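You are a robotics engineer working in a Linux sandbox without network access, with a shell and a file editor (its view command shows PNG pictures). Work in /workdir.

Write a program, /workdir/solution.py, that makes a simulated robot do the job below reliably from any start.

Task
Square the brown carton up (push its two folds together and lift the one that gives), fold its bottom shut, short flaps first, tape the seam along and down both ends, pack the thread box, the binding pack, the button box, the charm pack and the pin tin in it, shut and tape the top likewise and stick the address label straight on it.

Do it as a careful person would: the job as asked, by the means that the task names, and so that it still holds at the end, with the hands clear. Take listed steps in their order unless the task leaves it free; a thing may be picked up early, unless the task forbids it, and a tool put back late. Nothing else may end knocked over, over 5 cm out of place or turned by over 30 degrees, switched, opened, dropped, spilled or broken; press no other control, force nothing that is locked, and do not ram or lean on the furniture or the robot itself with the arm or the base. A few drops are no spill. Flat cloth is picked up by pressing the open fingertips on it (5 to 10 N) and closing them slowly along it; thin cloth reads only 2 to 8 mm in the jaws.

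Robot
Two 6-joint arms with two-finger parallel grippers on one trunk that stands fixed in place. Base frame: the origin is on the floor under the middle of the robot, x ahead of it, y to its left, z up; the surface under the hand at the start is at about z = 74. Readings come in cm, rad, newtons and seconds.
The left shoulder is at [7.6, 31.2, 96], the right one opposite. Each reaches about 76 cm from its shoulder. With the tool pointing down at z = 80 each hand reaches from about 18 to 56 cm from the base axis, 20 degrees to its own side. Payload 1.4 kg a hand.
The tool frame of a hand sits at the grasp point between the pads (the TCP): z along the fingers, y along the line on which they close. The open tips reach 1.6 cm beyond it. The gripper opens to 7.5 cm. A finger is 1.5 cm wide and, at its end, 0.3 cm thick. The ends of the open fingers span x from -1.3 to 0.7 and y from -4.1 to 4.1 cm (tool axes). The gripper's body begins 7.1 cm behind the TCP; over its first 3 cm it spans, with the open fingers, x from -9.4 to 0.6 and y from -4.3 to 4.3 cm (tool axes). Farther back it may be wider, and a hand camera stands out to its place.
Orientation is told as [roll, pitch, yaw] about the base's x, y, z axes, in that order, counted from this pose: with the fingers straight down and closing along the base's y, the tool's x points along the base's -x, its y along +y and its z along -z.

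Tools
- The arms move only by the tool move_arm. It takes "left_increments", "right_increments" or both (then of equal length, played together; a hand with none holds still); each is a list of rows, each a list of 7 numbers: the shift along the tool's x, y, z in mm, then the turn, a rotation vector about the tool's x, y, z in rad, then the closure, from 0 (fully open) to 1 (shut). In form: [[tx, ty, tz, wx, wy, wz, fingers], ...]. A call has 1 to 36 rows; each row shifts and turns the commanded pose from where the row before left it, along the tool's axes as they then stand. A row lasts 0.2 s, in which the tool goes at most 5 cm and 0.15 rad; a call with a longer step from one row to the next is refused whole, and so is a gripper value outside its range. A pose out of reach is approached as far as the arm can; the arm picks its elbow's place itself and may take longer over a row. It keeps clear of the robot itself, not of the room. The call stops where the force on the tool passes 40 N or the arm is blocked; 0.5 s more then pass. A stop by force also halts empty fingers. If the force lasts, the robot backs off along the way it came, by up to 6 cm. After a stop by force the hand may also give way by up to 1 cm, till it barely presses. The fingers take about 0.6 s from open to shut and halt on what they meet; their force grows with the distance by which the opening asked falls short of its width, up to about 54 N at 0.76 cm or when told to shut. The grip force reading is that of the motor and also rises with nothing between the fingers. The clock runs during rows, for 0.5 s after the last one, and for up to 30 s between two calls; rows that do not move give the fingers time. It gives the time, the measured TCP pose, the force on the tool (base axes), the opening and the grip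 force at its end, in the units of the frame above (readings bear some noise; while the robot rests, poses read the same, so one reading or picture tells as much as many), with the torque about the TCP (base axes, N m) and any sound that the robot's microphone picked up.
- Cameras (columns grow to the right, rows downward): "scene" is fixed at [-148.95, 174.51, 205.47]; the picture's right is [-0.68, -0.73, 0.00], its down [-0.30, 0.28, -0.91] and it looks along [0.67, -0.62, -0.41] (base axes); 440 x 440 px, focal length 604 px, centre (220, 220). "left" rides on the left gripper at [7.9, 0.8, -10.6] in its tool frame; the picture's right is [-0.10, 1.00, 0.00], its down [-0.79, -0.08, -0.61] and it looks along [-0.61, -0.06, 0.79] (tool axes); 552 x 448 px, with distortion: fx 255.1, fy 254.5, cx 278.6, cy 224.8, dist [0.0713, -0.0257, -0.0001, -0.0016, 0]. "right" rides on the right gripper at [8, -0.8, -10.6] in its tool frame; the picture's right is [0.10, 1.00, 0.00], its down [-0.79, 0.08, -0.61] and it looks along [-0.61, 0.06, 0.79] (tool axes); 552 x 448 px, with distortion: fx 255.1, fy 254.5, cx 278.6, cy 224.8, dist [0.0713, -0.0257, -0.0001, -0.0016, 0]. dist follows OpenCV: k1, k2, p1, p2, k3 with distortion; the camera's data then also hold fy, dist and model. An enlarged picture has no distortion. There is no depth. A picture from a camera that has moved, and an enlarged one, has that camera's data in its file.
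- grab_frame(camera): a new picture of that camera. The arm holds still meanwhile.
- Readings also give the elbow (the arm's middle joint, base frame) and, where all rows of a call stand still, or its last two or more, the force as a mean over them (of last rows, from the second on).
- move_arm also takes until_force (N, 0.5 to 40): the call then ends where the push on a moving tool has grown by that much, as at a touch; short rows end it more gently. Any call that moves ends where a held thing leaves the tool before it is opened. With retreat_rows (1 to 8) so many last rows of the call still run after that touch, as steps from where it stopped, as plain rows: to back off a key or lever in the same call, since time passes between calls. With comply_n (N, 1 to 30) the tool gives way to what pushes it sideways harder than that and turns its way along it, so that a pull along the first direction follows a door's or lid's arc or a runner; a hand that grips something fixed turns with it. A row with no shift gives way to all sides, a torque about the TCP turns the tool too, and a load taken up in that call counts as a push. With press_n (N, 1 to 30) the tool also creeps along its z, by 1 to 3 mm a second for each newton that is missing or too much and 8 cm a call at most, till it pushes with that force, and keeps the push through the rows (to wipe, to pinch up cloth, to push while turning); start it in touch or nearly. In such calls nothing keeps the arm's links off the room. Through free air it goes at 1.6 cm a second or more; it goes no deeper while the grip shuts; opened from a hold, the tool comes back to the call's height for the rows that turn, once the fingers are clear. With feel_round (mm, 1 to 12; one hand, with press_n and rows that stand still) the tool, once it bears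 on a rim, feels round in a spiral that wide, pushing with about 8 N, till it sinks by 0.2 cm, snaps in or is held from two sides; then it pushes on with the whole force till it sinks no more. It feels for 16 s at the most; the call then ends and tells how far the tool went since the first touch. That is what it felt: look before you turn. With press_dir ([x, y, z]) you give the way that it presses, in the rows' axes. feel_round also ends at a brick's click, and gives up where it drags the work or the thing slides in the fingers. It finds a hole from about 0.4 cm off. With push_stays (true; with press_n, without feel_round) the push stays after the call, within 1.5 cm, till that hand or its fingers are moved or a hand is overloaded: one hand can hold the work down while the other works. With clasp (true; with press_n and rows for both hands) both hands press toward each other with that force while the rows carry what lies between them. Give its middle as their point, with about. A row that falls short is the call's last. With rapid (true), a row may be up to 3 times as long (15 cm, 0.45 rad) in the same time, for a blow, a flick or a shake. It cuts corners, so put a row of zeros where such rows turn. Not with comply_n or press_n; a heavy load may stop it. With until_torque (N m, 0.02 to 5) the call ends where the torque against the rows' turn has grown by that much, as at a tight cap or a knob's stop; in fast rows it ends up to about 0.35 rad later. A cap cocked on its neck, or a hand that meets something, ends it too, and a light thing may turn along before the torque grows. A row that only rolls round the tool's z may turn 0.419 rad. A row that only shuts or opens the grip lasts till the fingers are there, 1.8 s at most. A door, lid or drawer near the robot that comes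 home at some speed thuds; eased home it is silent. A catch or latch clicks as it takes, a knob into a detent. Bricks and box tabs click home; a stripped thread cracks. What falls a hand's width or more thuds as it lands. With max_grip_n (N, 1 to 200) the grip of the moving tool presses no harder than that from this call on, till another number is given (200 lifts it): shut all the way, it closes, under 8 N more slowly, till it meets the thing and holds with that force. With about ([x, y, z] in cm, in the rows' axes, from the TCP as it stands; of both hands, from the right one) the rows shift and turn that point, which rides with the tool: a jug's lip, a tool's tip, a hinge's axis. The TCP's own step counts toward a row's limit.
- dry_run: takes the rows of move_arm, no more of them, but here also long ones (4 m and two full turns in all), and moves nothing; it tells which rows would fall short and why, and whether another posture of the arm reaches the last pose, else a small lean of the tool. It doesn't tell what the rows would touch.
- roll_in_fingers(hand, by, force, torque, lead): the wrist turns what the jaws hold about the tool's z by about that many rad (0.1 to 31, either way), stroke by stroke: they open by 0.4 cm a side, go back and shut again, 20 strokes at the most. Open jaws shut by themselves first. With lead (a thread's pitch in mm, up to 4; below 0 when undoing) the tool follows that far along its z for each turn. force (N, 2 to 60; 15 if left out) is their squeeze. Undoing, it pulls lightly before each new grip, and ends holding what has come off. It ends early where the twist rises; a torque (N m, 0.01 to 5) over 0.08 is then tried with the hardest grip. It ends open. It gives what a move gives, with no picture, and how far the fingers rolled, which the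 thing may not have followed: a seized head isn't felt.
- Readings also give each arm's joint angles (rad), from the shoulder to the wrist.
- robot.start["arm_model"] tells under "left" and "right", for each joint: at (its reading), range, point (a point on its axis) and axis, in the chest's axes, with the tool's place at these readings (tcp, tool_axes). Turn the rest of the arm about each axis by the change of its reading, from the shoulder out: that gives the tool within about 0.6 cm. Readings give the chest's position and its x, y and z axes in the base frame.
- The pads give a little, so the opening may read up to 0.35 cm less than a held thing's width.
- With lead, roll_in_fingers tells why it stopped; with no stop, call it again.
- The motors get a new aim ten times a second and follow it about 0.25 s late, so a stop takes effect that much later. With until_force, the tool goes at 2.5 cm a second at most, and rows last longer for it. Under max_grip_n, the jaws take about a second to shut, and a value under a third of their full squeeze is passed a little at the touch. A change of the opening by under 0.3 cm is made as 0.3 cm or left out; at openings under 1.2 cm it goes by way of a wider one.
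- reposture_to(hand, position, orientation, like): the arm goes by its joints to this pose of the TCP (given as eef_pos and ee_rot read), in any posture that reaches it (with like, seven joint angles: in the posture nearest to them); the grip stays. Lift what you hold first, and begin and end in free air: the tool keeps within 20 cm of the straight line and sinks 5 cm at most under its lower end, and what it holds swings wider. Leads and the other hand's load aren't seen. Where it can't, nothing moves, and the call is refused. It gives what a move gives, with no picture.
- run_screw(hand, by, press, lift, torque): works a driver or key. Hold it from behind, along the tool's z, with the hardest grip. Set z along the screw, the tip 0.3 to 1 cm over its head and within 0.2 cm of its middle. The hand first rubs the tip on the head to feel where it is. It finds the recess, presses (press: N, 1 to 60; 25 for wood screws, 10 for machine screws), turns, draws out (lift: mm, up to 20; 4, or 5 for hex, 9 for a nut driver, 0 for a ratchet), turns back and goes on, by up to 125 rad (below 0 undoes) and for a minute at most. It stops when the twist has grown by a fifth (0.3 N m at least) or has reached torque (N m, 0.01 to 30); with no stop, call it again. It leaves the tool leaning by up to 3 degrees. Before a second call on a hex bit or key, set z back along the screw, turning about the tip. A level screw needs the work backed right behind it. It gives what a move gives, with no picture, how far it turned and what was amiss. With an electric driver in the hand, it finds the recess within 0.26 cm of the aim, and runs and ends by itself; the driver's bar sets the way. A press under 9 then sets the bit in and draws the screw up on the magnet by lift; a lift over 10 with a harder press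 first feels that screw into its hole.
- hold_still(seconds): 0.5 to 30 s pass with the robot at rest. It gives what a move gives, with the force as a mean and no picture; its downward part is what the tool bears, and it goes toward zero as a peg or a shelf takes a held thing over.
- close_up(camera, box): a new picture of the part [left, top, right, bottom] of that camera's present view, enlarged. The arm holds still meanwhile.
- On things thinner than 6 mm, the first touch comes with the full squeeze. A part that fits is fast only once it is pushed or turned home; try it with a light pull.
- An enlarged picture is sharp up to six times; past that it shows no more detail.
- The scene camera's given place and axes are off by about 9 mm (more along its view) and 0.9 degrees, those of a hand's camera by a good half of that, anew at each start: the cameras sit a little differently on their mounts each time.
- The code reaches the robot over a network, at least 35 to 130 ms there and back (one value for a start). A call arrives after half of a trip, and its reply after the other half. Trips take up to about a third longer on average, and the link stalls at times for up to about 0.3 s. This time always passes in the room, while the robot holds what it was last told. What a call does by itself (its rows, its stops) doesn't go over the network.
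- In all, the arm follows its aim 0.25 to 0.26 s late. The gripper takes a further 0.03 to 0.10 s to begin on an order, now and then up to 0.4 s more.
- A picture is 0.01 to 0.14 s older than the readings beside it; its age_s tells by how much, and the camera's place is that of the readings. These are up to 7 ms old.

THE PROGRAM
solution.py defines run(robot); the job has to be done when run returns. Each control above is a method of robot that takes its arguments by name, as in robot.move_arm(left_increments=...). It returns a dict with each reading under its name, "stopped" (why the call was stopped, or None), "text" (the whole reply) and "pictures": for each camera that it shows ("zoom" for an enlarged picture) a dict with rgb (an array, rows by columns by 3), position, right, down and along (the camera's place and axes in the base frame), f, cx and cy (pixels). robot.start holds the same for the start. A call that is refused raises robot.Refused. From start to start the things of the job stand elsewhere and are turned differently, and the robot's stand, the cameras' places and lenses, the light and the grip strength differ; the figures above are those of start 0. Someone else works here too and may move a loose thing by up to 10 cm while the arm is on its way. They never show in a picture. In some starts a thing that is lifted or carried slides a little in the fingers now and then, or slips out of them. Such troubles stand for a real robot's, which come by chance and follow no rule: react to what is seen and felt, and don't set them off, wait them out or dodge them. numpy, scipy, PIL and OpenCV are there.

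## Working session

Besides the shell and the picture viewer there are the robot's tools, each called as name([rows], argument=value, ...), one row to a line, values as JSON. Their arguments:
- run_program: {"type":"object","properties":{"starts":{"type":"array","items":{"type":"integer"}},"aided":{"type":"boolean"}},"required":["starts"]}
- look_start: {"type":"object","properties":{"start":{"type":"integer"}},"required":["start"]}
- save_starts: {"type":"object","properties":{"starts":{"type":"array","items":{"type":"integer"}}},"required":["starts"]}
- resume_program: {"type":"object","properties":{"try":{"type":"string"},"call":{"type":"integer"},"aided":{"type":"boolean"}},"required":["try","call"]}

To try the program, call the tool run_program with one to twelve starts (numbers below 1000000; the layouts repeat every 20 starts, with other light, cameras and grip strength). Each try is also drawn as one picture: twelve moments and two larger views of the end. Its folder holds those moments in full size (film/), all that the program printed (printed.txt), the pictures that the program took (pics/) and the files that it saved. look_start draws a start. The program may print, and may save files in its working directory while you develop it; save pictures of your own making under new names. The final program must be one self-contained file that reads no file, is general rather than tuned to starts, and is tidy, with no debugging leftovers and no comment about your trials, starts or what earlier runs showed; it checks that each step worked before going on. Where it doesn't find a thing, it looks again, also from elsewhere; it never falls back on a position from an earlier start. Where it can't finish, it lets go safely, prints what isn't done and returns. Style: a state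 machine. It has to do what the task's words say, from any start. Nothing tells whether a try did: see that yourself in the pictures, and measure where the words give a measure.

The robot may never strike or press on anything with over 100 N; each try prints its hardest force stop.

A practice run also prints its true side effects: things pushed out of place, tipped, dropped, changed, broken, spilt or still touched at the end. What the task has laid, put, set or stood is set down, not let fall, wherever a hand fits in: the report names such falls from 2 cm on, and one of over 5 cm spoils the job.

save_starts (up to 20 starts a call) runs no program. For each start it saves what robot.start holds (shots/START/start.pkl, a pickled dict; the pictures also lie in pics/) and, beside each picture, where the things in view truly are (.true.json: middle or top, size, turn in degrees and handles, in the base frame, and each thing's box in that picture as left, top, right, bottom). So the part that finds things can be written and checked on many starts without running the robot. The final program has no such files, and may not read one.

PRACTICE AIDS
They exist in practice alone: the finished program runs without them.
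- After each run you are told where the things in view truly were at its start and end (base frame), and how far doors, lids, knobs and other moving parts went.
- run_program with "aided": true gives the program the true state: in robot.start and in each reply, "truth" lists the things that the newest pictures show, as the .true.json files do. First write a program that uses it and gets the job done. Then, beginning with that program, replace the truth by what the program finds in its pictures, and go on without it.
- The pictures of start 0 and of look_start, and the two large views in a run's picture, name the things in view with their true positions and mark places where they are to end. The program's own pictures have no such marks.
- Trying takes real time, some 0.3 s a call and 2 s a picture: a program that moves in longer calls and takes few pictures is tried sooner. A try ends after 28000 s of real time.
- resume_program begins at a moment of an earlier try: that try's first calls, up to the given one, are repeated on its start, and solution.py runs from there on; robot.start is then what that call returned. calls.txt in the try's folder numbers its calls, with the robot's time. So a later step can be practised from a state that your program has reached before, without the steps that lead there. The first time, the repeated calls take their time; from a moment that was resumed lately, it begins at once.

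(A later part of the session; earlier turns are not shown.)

```bash
cd /workdir && cat src/60_fold.py src/50_carton.py
```

```text
# ---------------------------------------------------------------- handling the carton

# The carton is brought to these places (x, y, heading), because both arms reach the work there.
FLAT_PLACE = (39.5, -17.0, 90.0)      # to be squared up
LYING_PLACE = (39.8, -8.5, 90.0)      # to be stood on end
SHORTS_PLACE = (43.4, -9.2, 145.5)    # to have the short flaps of its bottom folded
TAPING_PLACE = (43.9, -8.7, 149.0)    # to have the other flaps folded and taped
PACKING_PLACE = (42.8, -7.2, 150.0)   # to be packed
LABEL_PLACE = (42.0, -4.5, 170.0)     # to get its label
CARTON_WEIGHT = 1.3
MAT_FRICTION = 0.4


def lean_axes(frame, along=0.0, across=0.0, yaw=0.0):
    """Fingers down, with the wrist leant toward the frame's x by along and toward its y by across."""
    return frame[:3, :3] @ about(X, -across) @ about(Y, along) @ about(Z, yaw) @ DOWN


def touch(frame, point, axes, force=(0, 0, 0), opening=None):
    """A waypoint with the fingertips at a point of a frame, pushing with a force in its axes."""
    return Way(tool_at(apply(frame, point), axes, FINGERTIP), opening, frame[:3, :3] @ force)


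def together(steps):
    return {arm: [step[arm] for step in steps] for arm in steps[0]}


def lift_off(rig, arms, offset=(0, 0, 3)):
    """Ends the hands' push and lifts them."""
    rig.move({arm: [Way(arm.goal), shifted(arm.goal, offset)] for arm in arms}, speed=6)


def drag(rig, carton, place):
    """Slides the carton over the mat under two fingertips; it is flat, or its long flaps are bent inward."""
    spread, aside, top = (10.5, 0.0, TABLE + 1.0) if carton.lying else (7.5, -3.2, carton.frame[2, 3] + LID)
    press, clear = (9.0, 3.0) if min(carton.flaps) > 80 or carton.lying else (12.0, 7.0)
    others = FURNITURE[1:] + [b for name, blocks in rig.things.items() if name != "carton" for b in blocks]
    rim = outline(carton.but(place=(0, 0, 0)).blocks()[4:])[::3]

    def path(detour):
        """It moves aside by the detour, turns there, and moves back."""
        shift = np.r_[detour, 0]
        corners = [carton.place, mix(carton.place, place, 0.05) + shift, mix(carton.place, place, 0.95) + shift, place]
        return [carton.place] + [mix(a, b, share) for a, b in zip(corners, corners[1:]) for count in
                                 [1 + int((np.hypot(*(b - a)[:2]) + np.radians(abs(b - a)[2]) * spread) / 2.5)]
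                                 for share in np.arange(1, count + 1) / count]

    def merit(detour):
        points = np.vstack([apply(flat_pose(*at[:2], 0, at[2]), rim) for at in path(detour)[1:-1]])
        return min(distance_to_blocks(np.c_[points, np.zeros(len(points))], others), 1.5) - 0.05 * np.hypot(*detour)

    def tips(at):
        frame = flat_pose(*at[:2], top, at[2])
        return {arm: apply(frame, (arm.side * spread, arm.side * aside, 0)) for arm in rig.arms}

    def hands(at, rise, force, toward=None):
        ways = {}
        for arm, point in tips(at).items():
            pull = 0 if toward is None else MAT_FRICTION * force * unit(point - tips(toward)[arm] + 1e-6)
            axes = hand_axes(-15 * arm.side, 12, -15 * arm.side)
            ways[arm] = touch(np.eye(4), point + rise * Z, axes, pull - force * Z, 0)
        return ways

    detour = max(product(np.arange(-4.5, 2, 1.5), np.arange(-4.5, 5, 1.5)), key=merit)
    note("drag", detour, merit(detour))
    places = path(detour)
    rig.go(hands(places[0], clear, 0))
    rig.move(together([hands(places[0], clear - 3, 0), hands(places[0], 0, press)]), speed=4)
    rig.insist([hands(at, 0, press, before) for before, at in zip(places, places[1:])], most=3, speed=5, level=True)
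    rig.move(together([hands(place, 0, press), hands(place, clear - 3, 0), hands(place, clear, 0)]), speed=5)
    return carton.but(place=place)


def square_up(rig, carton):
    """Pushes the two folds together, lifts the one that gives, and bends it past square so that it stays."""
    left, right = rig.arms
    side = WIDTH - 2 * CARD
    wall = carton.blocks()[2].frame
    frame = flat_pose(*wall[:2, 3], TABLE, carton.place[2] - 90)
    stop, hinge = np.array([0, 11.7, 0.2]), np.array([0, -11.7, 0.4])
    tip, left_axes = (-0.1, 0, TIP), frame[:3, :3] @ hand_axes(0, 0, -45)

    def at(degrees, force, roll=0, steep=None, bite=1.0, back=0.0):
        fold = hinge + (side - 0.1) * about(X, -degrees) @ -Y
        line = unit(fold - stop)
        press = line if steep is None else about(X, -steep) @ -Y
        axes = frame[:3, :3] @ hand_axes(0, min(0.27 * degrees, -roll, 33), roll)
        point = (-0.1, 0, TIP - bite)
        return {left: Way(tool_at(apply(frame, stop + back * Y), left_axes, tip), 0,
                          frame[:3, :3] @ (line * (1, 1, 0) * force - 2 * Z * (force > 0)), tip),
                right: Way(tool_at(apply(frame, fold + back * press), axes, point), 0,
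                           frame[:3, :3] @ (-press * force), point)}

    opened = 90 - carton.shear
    lifting = [(30, 9, 0), (45, 6, -10), (60, 5, -20), (75, 4, -30), (90, 4, -40)]
    if opened < 15:
        start = at(0, 0, bite=0.2, back=1.3)
    else:
        start = at(opened, 0, np.interp(opened, (30, 90), (0, -40)), back=1.5)
    rig.go({arm: Way(shifted(way.tool, 5 * Z), 0) for arm, way in start.items()})
    rig.move(start, speed=8)
    if opened < 15:
        breaking = ((2, 3), (5, 16), (8, 20), (12, 18), (20, 13))
        rig.move(together([at(degrees, force, bite=0.5) for degrees, force in breaking]), speed=4, spin=10)
    rig.move(together([at(*step) for step in lifting if step[0] > opened] + [at(97, 6, -45, 70)]), speed=6, spin=20)
    rig.move({left: [shifted(left.goal, (0, 5, 6)), shifted(left.goal, (0, 22, 16))]})
    rig.move({right: [at(*step, 80)[right] for step in ((105, 6, -45), (120, 5, -40), (135, 4, -35))]},
             speed=6, spin=20)
    rig.wait(6)
    rig.move({right: [at(degrees, force, -40, 80)[right] for degrees, force in ((120, 1), (100, 0), (85, 0))]},
             speed=6, spin=20)
    rig.move({right: shifted(right.goal, (0, -5, 6))})
    return carton.but(place=(*wall[:2, 3], carton.place[2]), shear=0.0)


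def pinch_flap(rig, hand):
    rig.grip({hand: 0}, max_grip_n=200)
    note("flap", hand.opening)
    if hand.opening < 0.1:
        raise Trouble("the hand missed the flap")


def stand_up(rig, carton, place):
    """Pinches the upper long flap of the lying carton and stands it on its far end."""
    hand = rig.left
    standing = carton.but(place=place, lying=False)
    offset = inverse(carton.frame) @ carton.blocks()[7].frame
    grip = pose(apply(offset, (0, 2, 0)) + 3 * X, lean_axes(np.eye(4), 55, 0, 180))
    edge = carton.frame @ pose((0, WIDTH / 2, -carton.depth))

    def tipped(degrees):
        return edge @ pose(axes=about(X, degrees)) @ inverse(edge) @ carton.frame

    def rising(degrees):
        return pose((tipped(degrees) @ grip)[:3, 3], (tipped(22) @ grip)[:3, :3])

    def carrying(share, lift):
        frame = between(tipped(22), standing.frame, share)
        frame[2, 3] = TABLE + carton.depth * abs(frame[2, 2]) + WIDTH / 2 * abs(frame[2, 1]) + lift
        return frame @ grip

    rig.go({hand: Way(rising(0) @ pose((0, 0, -5.5)), 4), rig.right: rest_pose(rig.right)})
    rig.move({hand: rising(0)}, speed=6)
    closing = ((0, 2.4), (8, 1.9), (16, 1.3), (22, 1.2))
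    rig.move({hand: [Way(rising(degrees), opening) for degrees, opening in closing]}, speed=6)
    pinch_flap(rig, hand)
    hand.load = (CARTON_WEIGHT, apply(inverse(grip), (0, 0, 0)))
    rig.move({hand: [carrying(0, 1.5)] + [carrying(share, 2) for share in (0.25, 0.5, 0.75, 1)]},
             speed=8, spin=22, rest=2)
    rig.move({hand: carrying(1, 0)}, speed=3)
    hand.load = None
    rig.grip({hand: 3.5})
    back = carrying(1, 0) @ pose((0, 0, -5.5))
    rig.move({hand: [back, shifted(back @ pose((0, 0, -1)), 4 * Z)]})
    return standing


def shift(rig, carton, place):
    """Pinches a long flap of the standing carton and slides it to another place."""
    moved = carton.but(place=place)
    motion = moved.frame @ inverse(carton.frame)
    back = pose((0, 0, -5.5))

    def room(option):
        arm, tool = option
        tools = tool, tool @ back, motion @ tool, motion @ tool @ back
        reach = min(arm.solve(at)[1] for at in tools)
        return min(10 * reach, *(rig.clearance(arm, at, 3.5, skip=("carton",), alone=True) for at in tools), 3)

    grips = [(arm, flap @ pose((np.sign(lean) * 2, 2, 0), lean_axes(pose(axes=about(X, -90)), lean, 0, yaw)))
             for arm in rig.arms for flap, _, _ in carton.blocks()[7:5:-1] for lean in (35, -35, 50, -50, 15, -15)
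             for yaw in (0, 180)]
    hand, tool = max(grips, key=room)
    note("shift", hand.name, room((hand, tool)), tool[:3, 3], tool[:3, 2])
    rig.go({hand: Way(tool @ back, 3.5), rig.other(hand): rest_pose(rig.other(hand))})
    rig.move({hand: tool}, speed=6)
    pinch_flap(rig, hand)
    rig.insist([{hand: Way(motion @ tool)}], most=3, within=0.3, level=True, speed=4, spin=12)
    rig.grip({hand: 3.5})
    rig.move({hand: motion @ tool @ back})
    return moved


def clasp(rig, frame, force, across, clear=0.0, along=(30, 22)):
    """Waypoints with the two hands' tips against the end walls, at the origin of a frame."""
    return {arm: touch(frame, (arm.side * (LENGTH / 2 + clear), 0, 0), lean_axes(frame, lean * arm.side, tilt, -90),
                       (-arm.side * force, 0, 0), 0) for arm, lean, tilt in zip(rig.arms, along, across)}


def slide(rig, carton, place):
    """Takes the lying carton by its end walls and slides it to another place."""
    def hands(share, force, clear=0.0):
        at = mix(carton.place, place, share)
        return clasp(rig, flat_pose(*at[:2], TABLE + 9, at[2]), force, (-5, -5), clear)

    rig.go(hands(0, 0, 2.5))
    rig.move(together([hands(0, 0), hands(0, 5)]), speed=5)
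    rig.move(together([hands(1, 5), hands(1, 0), hands(1, 0, 2.5)]), speed=4, spin=12)
    return carton.but(place=place)


def lay_over(rig, carton):
    """Lifts the carton off its open flaps by its end walls, lets it swing, and lays it on its side."""
    radius, foot, force = WIDTH / 2 + 5, 13.9, 8.0
    start = carton.frame @ pose((0, 5, 0.8))
    end = flat_pose(41.5, -8.5, TABLE + radius, 90)

    def rolled(degrees):
        cos, sin = np.cos(np.radians(degrees)), np.sin(np.radians(degrees))
        return end @ pose((0, radius * sin + foot * (1 - cos), radius * (cos - 1) + foot * sin + 0.2))

    high = rolled(22)
    high[2, 3] = TABLE + 20.5
    midway = between(start, high, 0.5)
    midway[2, 3] = TABLE + 20.3

    def lead(steps, **options):
        rig.move(together([clasp(rig, *step) for step in steps]), **options)

    rig.go(clasp(rig, start, 0, (30, 42), 2.5))
    lead([(start, 0, (30, 42)), (start, force, (30, 42))], speed=5)
    lead([(shifted(start, 3 * Z), force, (30, 42)), (midway, force, (25, 30))], speed=7, spin=20, rest=2)
    lead([(high, force, (10, 10)), (high, force, (-12, -12))], speed=7, spin=20, rest=2)
    lead([(rolled(25), force, (-12, -12)), (rolled(12), force, (-12, -12)), (rolled(0), 0.8 * force, (-10, -10))],
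         speed=4)
    lead([(end, 0, (-10, -10)), (end, 0, (-5, -5), 2.5)], speed=4)
    return Carton(LYING_PLACE, True, under=SHUT)


# ---------------------------------------------------------------- folding flaps

SHORT_STAGES = (0, 55, 92, 142)    # degrees of a short flap, for which the next three hold
SHORT_LEVER, SHORT_OFFSET = (6.5, 6.3, 5.3, 4.1), (3.0, 3.2, 3.8, 4.7)
SHORT_LEAN = {"left": ((38, -5, -91), (21, -1, -92), (16, -1, -93), (15, -2, -92)),
              "right": ((-10, 25, -55), (-10, 17, -87), (-4, 3, -86), (0, -2, -89))}
LONG_STEPS = ((0, 6.8), (8, 6.8), (18, 6.8), (30, 6.8), (45, 6.7), (60, 6.6), (75, 6.3), (91, 5.9))  # degrees, lever
LONG_LEAN = {"left": ((26, -40, 148), (24, 2, 148)), "right": ((2, 32, -162), (0, 5, -162))}
STOP_LEAN = {"left": (22, -35, 148), "right": (10, 44, 155)}


def flap_point(outward, degrees, lever, off):
    """A point on the outer face of a flap, or so far off it."""
    hinge, half = (SHORT_HINGE, (LENGTH - CARD) / 2) if outward[0] else (LONG_HINGE, (WIDTH - CARD) / 2)
    cos, sin = np.cos(np.radians(degrees)), np.sin(np.radians(degrees))
    return outward * (half - lever * sin + off * cos) + Z * (hinge + lever * cos + off * sin)


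def flap_force(outward, degrees, lever):
    """The push that bends a flap's crease."""
    moment = (28.0 if outward[0] else 42.0) * min(1, degrees / 15 + 0.1)
    return -(outward * np.cos(np.radians(degrees)) + Z * np.sin(np.radians(degrees))) * moment / lever


def fold_short_flaps(rig, carton):
    """Bends both short flaps at once, far past level, so that they spring back to level only."""
    def at(degrees, off=0.4, share=1.0):
        ways = {}
        for arm in rig.arms:
            outward = arm.side * X
            lever, offset, *lean = (np.interp(degrees, SHORT_STAGES, column) for column in
                                    (SHORT_LEVER, SHORT_OFFSET, *zip(*SHORT_LEAN[arm.name])))
            ways[arm] = touch(carton.frame, flap_point(outward, degrees, lever, off) + offset * Y,
                              lean_axes(carton.frame, *lean), share * flap_force(outward, degrees, lever), 0)
        return ways

    rig.go(at(0, 2.5, 0))
    for stretch in ((0, 10, 22), (45, 68), (88, 105), (125, 144, 144)):
        rig.insist([at(degrees) for degrees in stretch], most=3, tries=1, speed=6)
    rig.wait(6)
    rig.move(together([at(115, share=0.4), at(88, share=0), at(80, 3, 0)]), speed=8)
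    return carton.but(shear=0.0, flaps=(85, 85, *carton.flaps[2:]))


def fold_long_flap(rig, carton, mover):
    """Bends the long flap on one hand's side down once, while the other hand keeps the carton from sliding."""
    frame, stopper, outward = carton.frame, rig.other(mover), -mover.side * Y
    own, facing = (3, 2) if mover is rig.left else (2, 3)
    stop_height = LONG_HINGE + 3.5 if carton.flaps[facing] < 15 else 4.2

    def pushing(degrees, lever, off=0.4, share=1.0):
        force = share * flap_force(outward, degrees, lever)
        cos, sin = np.cos(np.radians(degrees)), np.sin(np.radians(degrees))
        rubbing = -0.3 * np.linalg.norm(force) * cos * (Z * cos - outward * sin)
        return touch(frame, flap_point(outward, degrees, lever, off),
                     lean_axes(frame, *mix(*LONG_LEAN[mover.name], degrees / 90)), force + rubbing, 0)

    def stopping(off, force):
        return touch(frame, -outward * (WIDTH / 2 + 0.25 + off) + stop_height * Z,
                     lean_axes(frame, *STOP_LEAN[stopper.name]), force * (outward - 0.2 * Z), 0)

    rig.go({mover: pushing(0, 6.8, 2, 0), stopper: stopping(2, 0)})
    rig.insist([{mover: pushing(*step), stopper: stopping(0, -0.85 * flap_force(outward, *step) @ outward)}
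                for step in LONG_STEPS], speed=6)
    rig.wait(3)
    easing = [pushing(70, 6, share=0.3), pushing(50, 6, share=0), pushing(45, 6, 3, 0)]
    rig.move({stopper: stopping(2, 0), mover: easing}, speed=8)
    flaps = carton.flaps.copy()
    flaps[own] = 50
    return carton.but(flaps=flaps)


# ---------------------------------------------------------------- the carton's shape

LENGTH, WIDTH, HEIGHT = 23.7, 16.7, 10.1   # outside of the walls
CARD, FLAP = 0.35, 8.0
SHORT_HINGE, LONG_HINGE = 4.7, 5.1         # above the middle of the walls
LID = LONG_HINGE + CARD                    # outer face of the shut flaps, with a little to spare
OUTWARD = np.array([X, -X, Y, -Y])         # the two short walls, then the two long ones
FLAT_SHEAR = 88.0
OPEN, FOLDED, SHUT = (0.0,) * 4, (88.0, 88.0, 50.0, 50.0), (90.0,) * 4   # degrees of the four flaps of one end


class Carton:
    """Place and shape of the carton.

    Its frame lies in the middle of the walls, with x along the long ones and z out of the end that is
    worked on. It lies on the long wall at +y, or stands with that end up. Shear is how far it is from
    square; flaps and under tell how far the flaps of that end and of the other one are bent inward.
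    """

    def __init__(self, place, lying, shear=0.0, flaps=OPEN, under=OPEN):
        self.place, self.lying, self.shear = np.array(place, float), lying, shear
        self.flaps, self.under = np.array(flaps, float), np.array(under, float)
        self.depth = LONG_HINGE + (FLAP if self.under[2] < 45 else CARD / 2)
        height = CARD + (WIDTH / 2 - CARD) * np.cos(np.radians(shear)) if lying else self.depth
        self.frame = flat_pose(*self.place[:2], TABLE + height, self.place[2])
        if lying:
            self.frame = self.frame @ pose(axes=about(X, -90))

    def but(self, **changes):
        now = dict(place=self.place, lying=self.lying, shear=self.shear, flaps=self.flaps, under=self.under)
        return Carton(**{**now, **changes})

    def blocks(self):
        """The four walls, the flaps that are worked on, and the other flaps."""
        slant = about(Z, -self.shear)
        walls, flaps, under = [], [], []
        for index, outward in enumerate(OUTWARD):
            short = index < 2
            normal = slant @ outward if short else outward
            middle = (outward * (LENGTH / 2 - CARD) if short else slant @ outward * (WIDTH / 2 - CARD))
            middle = middle + normal * CARD / 2
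            edge = np.array([-normal[1], normal[0], 0])
            span = (WIDTH if short else LENGTH) - 2 * CARD
            walls.append(block(self.frame @ pose(middle, np.array([edge, Z, normal]).T), (span, HEIGHT, CARD)))
            for up, degrees, plates in ((1, self.flaps[index], flaps), (-1, self.under[index], under)):
                cos, sin = np.cos(np.radians(degrees)), np.sin(np.radians(degrees))
                axes = np.array([up * edge, up * cos * Z - sin * normal, cos * normal + up * sin * Z]).T
                hinge = pose(middle + up * Z * (SHORT_HINGE if short else LONG_HINGE), axes)
                plates.append(block(self.frame @ hinge, (span - 0.3, FLAP, CARD), (0, FLAP / 2, 0)))
        return walls + flaps + under

    def holds(self, point):
        """Whether a point lies well within the walls, or a little above them."""
        return np.all(np.abs(apply(inverse(self.frame), point)) < (LENGTH / 2 - 1.5, WIDTH / 2 - 1.5, 9))

    def near(self, place, distance, degrees):
        return np.hypot(*(self.place - place)[:2]) < distance and abs(self.place[2] - place[2]) < degrees
```

```bash
cd /workdir && cat src/40_rig.py src/20_arm.py
```

```text
# ---------------------------------------------------------------- moving

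class Way:
    """A waypoint: tool pose, opening of the jaws (None: as it is), and the push of the tool's working point."""

    def __init__(self, tool, opening=None, push=(0, 0, 0), point=FINGERTIP):
        self.tool, self.opening, self.push, self.point = tool, opening, np.asarray(push, float), point


def heard(reply):
    """The sounds that the microphone picked up during a call."""
    return set(re.findall(r"\w+", " ".join(re.findall(r"heard:(.*)", reply["text"]))))


def rest_pose(arm):
    return pose((30, 48 * arm.side, 98), hand_axes(0, 10, 0))


class Rig:
    """Both arms and the cameras, in true coordinates."""

    def __init__(self, robot):
        self.robot = robot
        self.left, self.right = self.arms = Arm("left", robot.start), Arm("right", robot.start)
        self.calibration = Calibration(self.arms)
        self.things = {}               # the blocks that cover each thing on the table
        self.random = np.random.default_rng(0)

    def call(self, control, **arguments):
        try:
            reply = getattr(self.robot, control)(**arguments)
        except self.robot.Refused as refusal:
            raise Trouble("the robot refused: %s" % refusal) from None
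        for arm in self.arms:
            arm.take(reply)
        return reply

    def rows(self, arm, ways, counts):
        """The rows that lead an arm through its waypoints, and the state after each."""
        rows, states = [], []
        command, goal, push, closure = arm.command, arm.goal, arm.push, arm.closure
        for way, count in zip(ways, counts):
            target = closure if way.opening is None else float(np.clip(1 - way.opening / JAW, 0, 1))
            for share in np.arange(1, count + 1) / count:
                tool, pushing = between(goal, way.tool, share, way.point), mix(push, way.push, share)
                aimed = arm.aim(tool, pushing, way.point)
                distance, angle = gap(command, aimed)
                if distance > 4.9 or angle > 0.148:
                    aimed = between(command, aimed, min(4.9 / (distance + 1e-9), 0.148 / (angle + 1e-9)))
                step = inverse(command) @ aimed
                fingers = closure + share * (target - closure)
                rows.append([float(v) for v in (*step[:3, 3] * 10, *turn_vector(step[:3, :3]), fingers)])
                command = aimed
                states.append((command, tool, pushing, fingers))
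            goal, push, closure = way.tool, way.push, target
        return rows, states

    def move(self, paths, speed=15.0, spin=35.0, rest=0, **options):
        """Leads the arms through their waypoints together, at so many cm and degrees a second."""
        paths = {arm: [w if isinstance(w, Way) else Way(w) for w in (p if isinstance(p, list) else [p])]
                 for arm, p in paths.items()}
        length = max(len(ways) for ways in paths.values())
        counts = np.ones(length, int)
        for arm, ways in paths.items():
            ways += [ways[-1]] * (length - len(ways) + rest)
            goal, aimed = arm.goal, arm.command
            for index, way in enumerate(ways[:length]):
                following = arm.aim(way.tool, way.push, way.point)
                distance, angle = np.maximum(gap(goal, way.tool), gap(aimed, following))
                needed = max(distance / speed, np.degrees(angle) / spin) / 0.2
                counts[index] = max(counts[index], int(np.ceil(needed - 0.05)))
                goal, aimed = way.tool, following
        counts = [*counts, *[1] * rest]
        plans = {arm: self.rows(arm, ways, counts) for arm, ways in paths.items()}
        total = sum(counts)
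        for first in range(0, total, 36):
            last = min(first + 36, total)
            rows = {arm.name + "_increments": plan[0][first:last] for arm, plan in plans.items()}
            reply = self.call("move_arm", **rows, **options)
            for arm, plan in plans.items():
                arm.command, arm.goal, arm.push, arm.closure = plan[1][last - 1]
                arm.point = paths[arm][-1].point
            short = max(map(float, re.findall(r"short by ([\d.]+) cm", reply["text"])), default=None)
            for arm in plans if reply["stopped"] or short is not None else []:
                arm.sure = False
            if reply["stopped"] or (short or 0) > 1:
                for arm in plans:
                    arm.command, arm.goal, arm.push = arm.read, arm.now(), np.zeros(3)
                raise Trouble("an arm was stopped: " + (reply["stopped"] or "out of reach"))
        return reply

    def insist(self, steps, most=6.0, within=0.4, tries=2, level=False, **options):
        """Leads the arms through steps and pushes harder, by so many newtons at most, where they fall behind."""
        extra = {arm: np.zeros(3) for arm in self.arms}
        counted = np.array([1, 1, 0 if level else 1])
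        for step in steps:
            for _ in range(tries):
                self.move({arm: Way(way.tool, way.opening, way.push + extra[arm], way.point)
                           for arm, way in step.items()}, **options)
                for arm in step:
                    more = extra[arm] + 0.8 * arm.effort(arm.miss() * counted) * counted
                    extra[arm] = more / max(1, np.linalg.norm(more) / most)
                if max(np.linalg.norm(arm.miss() * counted) for arm in step) < within:
                    break

    def other(self, arm):
        return self.right if arm is self.left else self.left

    def clearance(self, arm, tool, opening, skip=(), alone=False):
        """How far an arm at a pose stays from the room and, unless it is taken to be alone, from the other arm."""
        spheres = body(arm, tool, opening)
        if spheres is None:
            return -10.0
        blocks = FURNITURE + [b for name, blocks in self.things.items() if name not in skip for b in blocks]
        least = distance_to_blocks(spheres, blocks)
        other = self.other(arm)
        others = None if alone else body(other, other.eased(other.goal, other.point), JAW * (1 - other.closure))
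        return least if others is None else min(least, distance_between(spheres, others) - 1.0)

    def route(self, arm, goal, opening, margin=2.0):
        """Tool poses that lead an arm round everything to a goal, or None."""
        if self.clearance(arm, goal, opening) < -1.0:
            return None
        ends = [arm.goal, goal]
        start, end = (arm.within(arm.solve(tool)[0], 0.03) for tool in ends)
        rooms = [self.clearance(arm, tool, opening) for tool in ends]

        def leg(a, b, wanted=margin):
            """The joint angles on the straight way from a to b, if it is free."""
            count = 1 + int(max(np.abs(b - a) * (20, 20, 18, 11, 9, 7)))
            for index in self.random.permutation(count):
                tool = arm.chain(mix(a, b, (index + 1) / count))[0]
                near = [max(room, -1.0) - 0.4 + 0.15 * gap(tool, at)[0] for room, at in zip(rooms, ends)]
                if self.clearance(arm, tool, opening) < min(wanted, *near):
                    return None
            return [mix(a, b, (index + 1) / count) for index in range(count)]

        def lifted(tool, spread):
            offset = self.random.normal(size=3) * spread + Z * self.random.uniform(0, 3 * spread)
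            angles = arm.solve(shifted(tool, offset - tool[:3, 2] * self.random.uniform(0, 2 * spread)))[0]
            return arm.within(angles, 0.1)

        def poses(path):
            return [arm.chain(angles)[0] for angles in path] + [goal]

        def tightened(path):
            """What is carried goes no higher and farther than it has to."""
            for _ in range(60 if arm.holding else 0):
                first, last = np.sort(self.random.choice(len(path), 2, replace=False))
                path[first + 1:last + 1] = leg(path[first], path[last], margin + 1) or path[first + 1:last + 1]
            return path

        direct = leg(start, end)
        if direct is not None:
            return poses(direct[:-1])
        trees = [[(start, [])], [(end, [])]]
        for attempt in range(240):
            tree, facing = trees[attempt % 2], trees[1 - attempt % 2]
            origin, way = tree[self.random.integers(len(tree)) if attempt % 4 > 1 else 0]
            via = lifted(arm.chain(origin)[0], 2.0 + attempt / 40)
            if attempt > 20 and attempt % 3 == 0:
                via = via + self.random.uniform(0, 0.6) * (arm.home_angles * (0, 1, 1, 1, 1, 0) - via)
            out = leg(origin, via)
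            if out is None:
                continue
            tree.append((via, way + out))
            for meeting, rest in sorted(facing, key=lambda node: np.abs(node[0] - via).max())[:3]:
                across = leg(via, meeting)
                if across is not None:
                    path = way + out + across[:-1] + rest[::-1]
                    return poses(tightened([start, *(path[::-1] if attempt % 2 else path), end])[1:-1])
        return None

    def travel(self, arm, way, speed):
        """Takes one arm through free air to a waypoint, if there is a way."""
        opening = JAW * (1 - arm.closure)
        arm.goal = arm.eased(arm.goal, arm.point)
        if way.opening is not None and way.opening < opening - 0.3:
            self.move({arm: Way(arm.goal, way.opening)}, rest=1)
            opening = way.opening
        tools = self.route(arm, arm.eased(way.tool, way.point), arm.opening if len(arm.cargo) else opening)
        if tools is not None:
            self.move({arm: [Way(tool) for tool in tools[:-1]] + [Way(way.tool, None, way.push, way.point)]},
                      speed=speed, spin=42)
            if way.opening is not None and way.opening > opening + 0.3:
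                self.move({arm: way}, rest=1)
            if not arm.sure:
                self.renew_command(arm)
        return tools is not None

    def renew_command(self, arm):
        """After a stop it is not known exactly where an arm is told to be, so it is told anew."""
        orientation = Rotation.from_matrix(arm.command[:3, :3] @ DOWN).as_euler("xyz")
        self.call("reposture_to", hand=arm.name, position=arm.command[:3, 3].tolist(), orientation=orientation.tolist(),
                  like=np.insert(arm.angles, 2, 0).tolist())
        arm.sure = True

    def back_off(self, arm):
        """Ends a hand's push, and its pinch unless it carries a thing, and draws it back and up as far as it can."""
        arm.goal, pinching = arm.now(), arm.holding is None and arm.opening > 0.15
        self.move({arm: Way(arm.goal, max(arm.opening + 1, 3) if pinching else None)}, rest=2)
        for back, up in ((5, 3), (2, 4), (4, 0), (0, 2)):
            tool = shifted(arm.goal @ pose((0, 0, -back)), up * Z)
            if self.clearance(arm, tool, arm.opening) > min(self.clearance(arm, arm.goal, arm.opening), 1):
                self.move({arm: tool}, speed=6)
                break

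    def go(self, goals, speed=25.0):
        """Takes the arms to their waypoints one after the other; one that is in the way steps aside."""
        waiting = {arm: way if isinstance(way, Way) else Way(way) for arm, way in goals.items()}
        aside = list(waiting)[1:]
        while waiting:
            done = next((arm for arm, way in waiting.items() if self.travel(arm, way, speed)), None)
            if done is not None:
                del waiting[done]
            elif not aside or not self.travel(aside[0], Way(rest_pose(aside.pop())), speed):
                raise Trouble("no free way for the %s hand" % next(iter(waiting)).name)

    def grip(self, openings, **options):
        """Sets the jaws and gives them time."""
        ways = {arm: Way(arm.goal, opening, arm.push, arm.point) for arm, opening in openings.items()}
        return self.move(ways, rest=3, **options)

    def seize(self, arm, thing, force):
        """Shuts the jaws on a thing."""
        self.grip({arm: 0}, max_grip_n=force)
        note(thing.name, arm.opening)
        if abs(arm.opening - thing.width) > 0.5:
            raise Trouble("the hand missed the " + thing.name)
        del self.things[thing.name]

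    def lift(self, arm):
        """Lifts what a hand has gripped, and makes sure that it has come along."""
        self.move({arm: shifted(arm.goal, 5.5 * Z)}, speed=7)
        if arm.has_lost():
            raise Trouble("the %s has slipped out" % arm.holding.name)

    def set_down(self, arm, frame):
        """Lays what a hand holds at a place, lets go and draws back; what has drooped turns level on its far end."""
        tool = frame @ arm.gripped
        end = max(apply(arm.grip, arm.cargo[:, :3]), key=lambda at: np.linalg.norm(at - arm.grip[:3, 3]) - 0.2 * at[2])
        offsets = [apply(frame, end) - apply(tool @ inverse(between(arm.grip, arm.gripped, share, PAD)), end)
                   for share in (0, 0.3, 0.65)]
        arc = [shifted(tool, offset) for offset in offsets if offset[2] > 1] + [shifted(tool, 0.1 * Z)]
        above = shifted(arc[0], 4 * Z), shifted(arc[0], 9 * Z)
        self.go({arm: max(above, key=lambda at: min(self.clearance(arm, at, arm.opening, alone=True), 0))}, speed=18)
        self.move({arm: arc}, speed=4)
        arm.hold(None)
        self.move({arm: tool})
        self.grip({arm: min(arm.opening + 2.3, JAW)})
        self.move({arm: tool @ pose((0, 0, -6))})

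    def wait(self, seconds):
        self.call("hold_still", seconds=seconds)

    def look(self, arm):
        view = View(self.robot.grab_frame(camera=arm.name)["pictures"][arm.name])
        self.calibration.place(arm, view)
        return view


# ---------------------------------------------------------------- one arm

JOINTS = [0, 1, 3, 4, 5, 6]                                 # the readings that are real joints
STIFFNESS = np.array([80.0, 80.0, 80.0, 10.0, 10.0, 10.0])  # of the motors, N m / rad
FLEX = np.radians([0.0, 0.05, 0.1, 0.35, 0.5, 0.0])         # bending that no reading shows, per N m
GRIP_FLEX = np.radians([0.0, 0.0, 0.0, 0.0, 0.0, 1.5])      # and that of the fingers under a load
LINK_MASS = np.array([0.3, 1.3, 0.9, 0.4, 0.4, 0.65])
UPPER_ARM, FOREARM, FOREARM_KINK, WRIST = 26.4, 25.22, 0.2402, 7.39
LEAST_BEND = 0.25                                           # keeps the elbow short of straight
WRIST_TO_TCP = np.array([4.4, 0.0, 16.66])
SEAT_LEAN = np.radians([0.0, -1.0, 0.0])                    # of an arm's seat on the stand


class Arm:
    """Kinematics of one arm, with the errors of its joint readings, its camera's mount and its seat.

    read and command are in the robot's own coordinates; all other poses are true ones.
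    """

    def __init__(self, name, start):
        model = start["arm_model"][name]
        chest = np.array(start["chest position"], float)
        self.name = name
        self.side = 1 if name == "left" else -1
        self.home_angles = np.array(model["at"])[JOINTS]
        self.limits = np.array(model["range"])[JOINTS]
        self.limits[2, 0] = FOREARM_KINK + LEAST_BEND
        self.points = np.array(model["point"])[JOINTS] + chest
        self.axes = unit(np.array(model["axis"])[JOINTS])
        self.home = pose(np.array(model["tcp"]) + chest, nearest_rotation(np.array(model["tool_axes"]).T))
        self.base = np.array([*self.points[0, :2], self.points[1, 2]])
        self.adjust(np.zeros(18))
        self.mat_colour = None
        self.hold(None)
        self.push, self.point = np.zeros(3), FINGERTIP
        self.take(start)
        self.command, self.sure = self.read, True
        self.goal = self.now()
        self.closure = float(np.clip(1 - self.opening / JAW, 0, 1))

    def adjust(self, errors):
        self.errors, self.offsets, self.mount = errors, errors[:6], errors[6:12]
        self.seat = tool_at(self.base + errors[15:], turn(SEAT_LEAN + errors[12:15]), self.base)

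    def hold(self, thing, grip=np.eye(4), cargo=np.zeros((0, 4)), load=None):
        """Notes what the hand carries and the tool's pose in its frame; spheres that cover it, and its weight
        and centre, are given in the tool's frame."""
        self.holding, self.gripped, self.grip, self.cargo, self.load = thing, grip, grip, cargo, load
        self.flex = FLEX + (GRIP_FLEX if load else 0)

    def allow_for_slide(self, grip):
        """Notes that the tool has come to another pose in the held thing's frame than it was gripped with."""
        change = inverse(grip) @ self.grip
        self.grip, self.cargo = grip, carried(change, self.cargo)
        self.load = self.load and (self.load[0], apply(change, self.load[1]))

    def has_lost(self):
        return self.holding is not None and self.opening < self.holding.width - 0.7

    def take(self, reply):
        name = self.name
        self.angles = np.array(reply[name + "_joint angles"])[JOINTS]
        axes = Rotation.from_euler("xyz", reply[name + "_ee_rot"]).as_matrix() @ DOWN
        self.read = pose(reply[name + "_eef_pos"], axes)
        self.opening = reply[name + "_opening"]

    def chain(self, angles):
        """Tool pose, and a point and the direction of each joint's axis."""
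        moved = self.seat
        points, axes = [], []
        for point, axis, change in zip(self.points, self.axes, angles - self.home_angles):
            points.append(apply(moved, point))
            axes.append(moved[:3, :3] @ axis)
            rotation = turn(axis * change)
            moved = moved @ pose(point - rotation @ point, rotation)
        return moved @ self.home, np.array(points), np.array(axes)

    def solve(self, tool):
        """Joint angles for a tool pose, and their least distance from a limit (below 0: out of reach)."""
        tool = inverse(self.seat) @ tool
        wrist = apply(tool, -WRIST_TO_TCP) - self.base
        azimuth = np.arctan2(wrist[1], wrist[0])
        axes = turn(-azimuth * Z) @ tool[:3, :3]
        lean = np.arcsin(np.clip(axes[1, 2], -1, 1))
        dip = wrap(np.arctan2(axes[0, 2], axes[2, 2]) - 2.4, 2 * np.pi) + 2.4
        out = np.hypot(wrist[0], wrist[1]) - 2.0 - WRIST * np.sin(dip)
        up = wrist[2] - WRIST * np.cos(dip)
        cosine = (out ** 2 + up ** 2 - UPPER_ARM ** 2 - FOREARM ** 2) / (2 * UPPER_ARM * FOREARM)
        bend = np.arccos(np.clip(cosine, -1, np.cos(LEAST_BEND)))
        shoulder = np.arctan2(out, up) - np.arctan2(FOREARM * np.sin(bend), UPPER_ARM + FOREARM * np.cos(bend))
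        elbow = bend + FOREARM_KINK
        rest = (turn((dip - np.pi) * Y) @ turn(lean * X) @ DOWN).T @ axes
        angles = np.array([-self.side * azimuth, shoulder, elbow, dip - shoulder - elbow,
                           np.pi / 2 + self.side * lean, -self.side * np.arctan2(rest[1, 0], rest[0, 0])])
        angles[2] -= max(cosine - np.cos(LEAST_BEND), 0) / np.sin(LEAST_BEND)
        read = angles - self.offsets
        return angles, min(np.min(read - self.limits[:, 0]), np.min(self.limits[:, 1] - read))

    def within(self, angles, margin):
        """The nearest true joint angles whose readings keep a margin from their limits."""
        return np.clip(angles - self.offsets, *(self.limits + (margin, -margin)).T) + self.offsets

    @staticmethod
    def torques(points, axes, at, force):
        return np.einsum("ij,ij->i", axes, np.cross(at - points, force)) / 100

    def load_torques(self, tool, points, axes):
        if self.load is None:
            return np.zeros(6)
        weight, centre = self.load
        return self.torques(points, axes, apply(tool, centre), -weight * Z)

    def sag(self, tool, points, axes):
        """How far each joint bends under the arm's own weight and its load."""
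        centres = [points[0], points[1:3].mean(0), points[2:4].mean(0), points[4], points[5],
                   apply(tool, (-4, 0, -8))]
        total = self.load_torques(tool, points, axes)
        for link, (mass, centre) in enumerate(zip(LINK_MASS, centres)):
            total[:link + 1] += self.torques(points, axes, centre, -9.81 * mass * Z)[:link + 1]
        return self.flex * total

    def changed(self, tool, angles, change):
        """The tool pose after a small change of the joint angles."""
        return self.chain(angles + change)[0] @ inverse(self.chain(angles)[0]) @ tool

    def now(self):
        """Where the tool truly is."""
        tool, points, axes = self.chain(self.angles)
        pushing = self.torques(points, axes, apply(tool, self.point), self.push)
        bent = self.sag(tool, points, axes) - self.flex * pushing / 2
        return self.changed(self.seat @ self.read, self.angles, self.offsets + bent)

    def effort(self, shift):
        """The further push that would shift the working point so."""
        tool, points, axes = self.chain(self.angles)
        levers = np.cross(axes, apply(tool, self.point) - points)
        give = levers.T @ (levers * (1 / STIFFNESS + self.flex)[:, None]) / 100
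        return np.linalg.solve(give, shift)

    def miss(self):
        return apply(self.goal, self.point) - apply(self.now(), self.point)

    def eased(self, tool, point, margin=0.06):
        """A pose turned about one of its points as little as keeps the joints a margin from their limits."""
        at = apply(tool, point)
        for _ in range(8):
            angles = self.solve(tool)[0]
            excess = self.within(angles, margin) - angles
            bound = np.abs(excess) > 2e-3
            if not bound.any():
                break
            tried = [self.solve(tool_at(at, turn(0.005 * axis) @ tool[:3, :3], point))[0] for axis in (X, Y, Z)]
            step = np.linalg.lstsq((tried - angles).T[bound] / 0.005, excess[bound], rcond=0.02)[0]
            tool = tool_at(at, turn(step / max(1, np.linalg.norm(step) / 0.1)) @ tool[:3, :3], point)
        return tool

    def aim(self, tool, force, point):
        """The command under which the tool rests at a pose while one of its points pushes with a force."""
        tool = self.eased(tool, point)
        angles, room = self.solve(tool)
        if room < 0:
            raise Trouble("the %s hand cannot reach %s" % (self.name, tool[:3, 3].round(1)))
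        reached, points, axes = self.chain(angles)
        pushing = self.torques(points, axes, apply(reached, point), force)
        change = (pushing - self.load_torques(reached, points, axes)) / STIFFNESS
        change += self.flex * pushing - self.sag(reached, points, axes)
        change = self.within(angles + change, 0.015) - self.offsets - angles
        return inverse(self.seat) @ self.changed(tool, angles, change)
```

```bash
cd /workdir && sed -n 255,272p runs/084_start66/calls.txt | cut -c1-260; grep -n "turn_over" -A 25 runs/084_start66/log.txt | head -60; ls runs/084_start66; grep -l "arm was blocked" runs/0[5-9]*/log.txt
```

```text
255 454.1 s move_arm
256 454.9 s move_arm
257 455.0 s grab_frame
258 455.1 s grab_frame
259 457.0 s move_arm
260 461.0 s move_arm
261 462.4 s move_arm
262 470.4 s move_arm
263 472.9 s move_arm
264 476.8 s move_arm
265 478.0 s move_arm
266 480.0 s move_arm
267 481.1 s move_arm
268 483.1 s move_arm
269 485.9 s move_arm
270 487.3 s move_arm
271 488.1 s reposture_to
272 490.5 s move_arm
93:258 STATE 2 5 turn_over 1
94-264    STOPPED stopped in row 14 (left hand): the arm was blocked (hand on something outside); the commanded pose is now the measured one | left joints allow a turn about the tool's z of: [3.491, -0.698] / right joints allow a turn about the tool's z of: [2.618, -1.571] / stops so far: 1 / stopped in row 14 (left hand): the arm was blocked (hand on something outside); the commanded pose is now the measured one
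95-264    ! stopped in row 14 (left hand): the arm was blocked (hand on something outside); the commanded pose is now the measured one
96:264 PRINT Trouble in turn_over: an arm was stopped: stopped in row 14 (left hand): the arm was blocked (hand on something outside); the commanded pose is now the measured one.
97-264 STATE 2 5 recover 1
98-276 carton stands (46.5 -6.1 138.3) sh -1 fl (90 90 90 90) un (0 0 0 0) q 0.52 | err (-2.48 -3.25 -5.49) sh 2 (89 90 0 89) res 0.08
99-276 carton stands (46.57 -6.11 138.3) sh -1 fl (90 90 90 90) un (0 0 0 0) q 0.53 | err (-2.4 -3.26 -5.48) sh 1 (89 90 0 89) res 0.08
100-276 carton lying (49.11 -2.84 143.6) sh -2 fl (0 0 0 -0) un (90 90 90 90) q 0.89 | err (0.13 0.01 -0.19) sh 0 (-0 0 0 -1) res 0.08
101-276 carton stands (46.48 -6.24 137.4) sh -2 fl (-10 19 103 16) un (90 90 90 90) q 0.42 | err (-2.49 -3.39 -6.34) sh 0 (-10 19 103 15) res 0.08
102-276 STATE 2 5 inspect 2
103-280 carton lying (49.13 -2.79 143.3) sh -2 fl (0 0 0 0) un (90 90 90 90) q 0.87 | err (0.14 0.08 -0.43) sh -0 (-0 0 -1 -1) res 0.06
104-280 STATE 2 5 slide 1
105-286 STATE 2 5 inspect 3
106-292 carton lying (40.65 -8.45 92.56) sh -2 fl (0 0 0 0) un (90 90 90 90) q 0.90 | err (0.01 -0.07 -0.18) sh 0 (-0 0 0 -1) res 0.06
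107-292 STATE 2 5 stand 1
108-298 flap 0.25
109-302 STATE 2 5 inspect 4
110-307 carton stands (42.84 -7.05 149.3) sh -2 fl (-0 3 0 -1) un (90 90 90 90) q 0.89 | err (0.12 0.02 -0.68) sh 0 (-1 3 -1 -0) res 0.08
111-307 STATE 2 5 pack 1
112-310 NONE err None true (47 25 75.6) -90.00 tilt 0
113-310 NONE err None true (38 26 75.9) -90.00 tilt 0
114-314 grasp (-0.09 0.07 -0.33) (0 0 0)
115-315 thread box 4.85
116-319    in hand thread box (0.01 0.01 0.15 -1.23 0.56) 0.90 | err (0.37 -0.08 -0.02) 0.91
117-321 down (0.02 0.02 -0.34) 4.94
118-323 STATE 2 5 inspect 5
119-328 carton stands (42.85 -7.06 149.3) sh -2 fl (0 2 1 -1) un (90 90 90 90) q 0.89 | err (0.12 0.02 -0.75) sh 0 (-0 2 1 -0) res 0.07
120-328 STATE 2 5 look_in 1
121-330    inside thread(0 3.5 -3 -1.1 1) moved (-0.12 -0.02 0)
calls.txt
cp
film
film.png
k
log.txt
pics
printed.txt
s
solution.py
runs/073_start32/log.txt
runs/084_start66/log.txt
```

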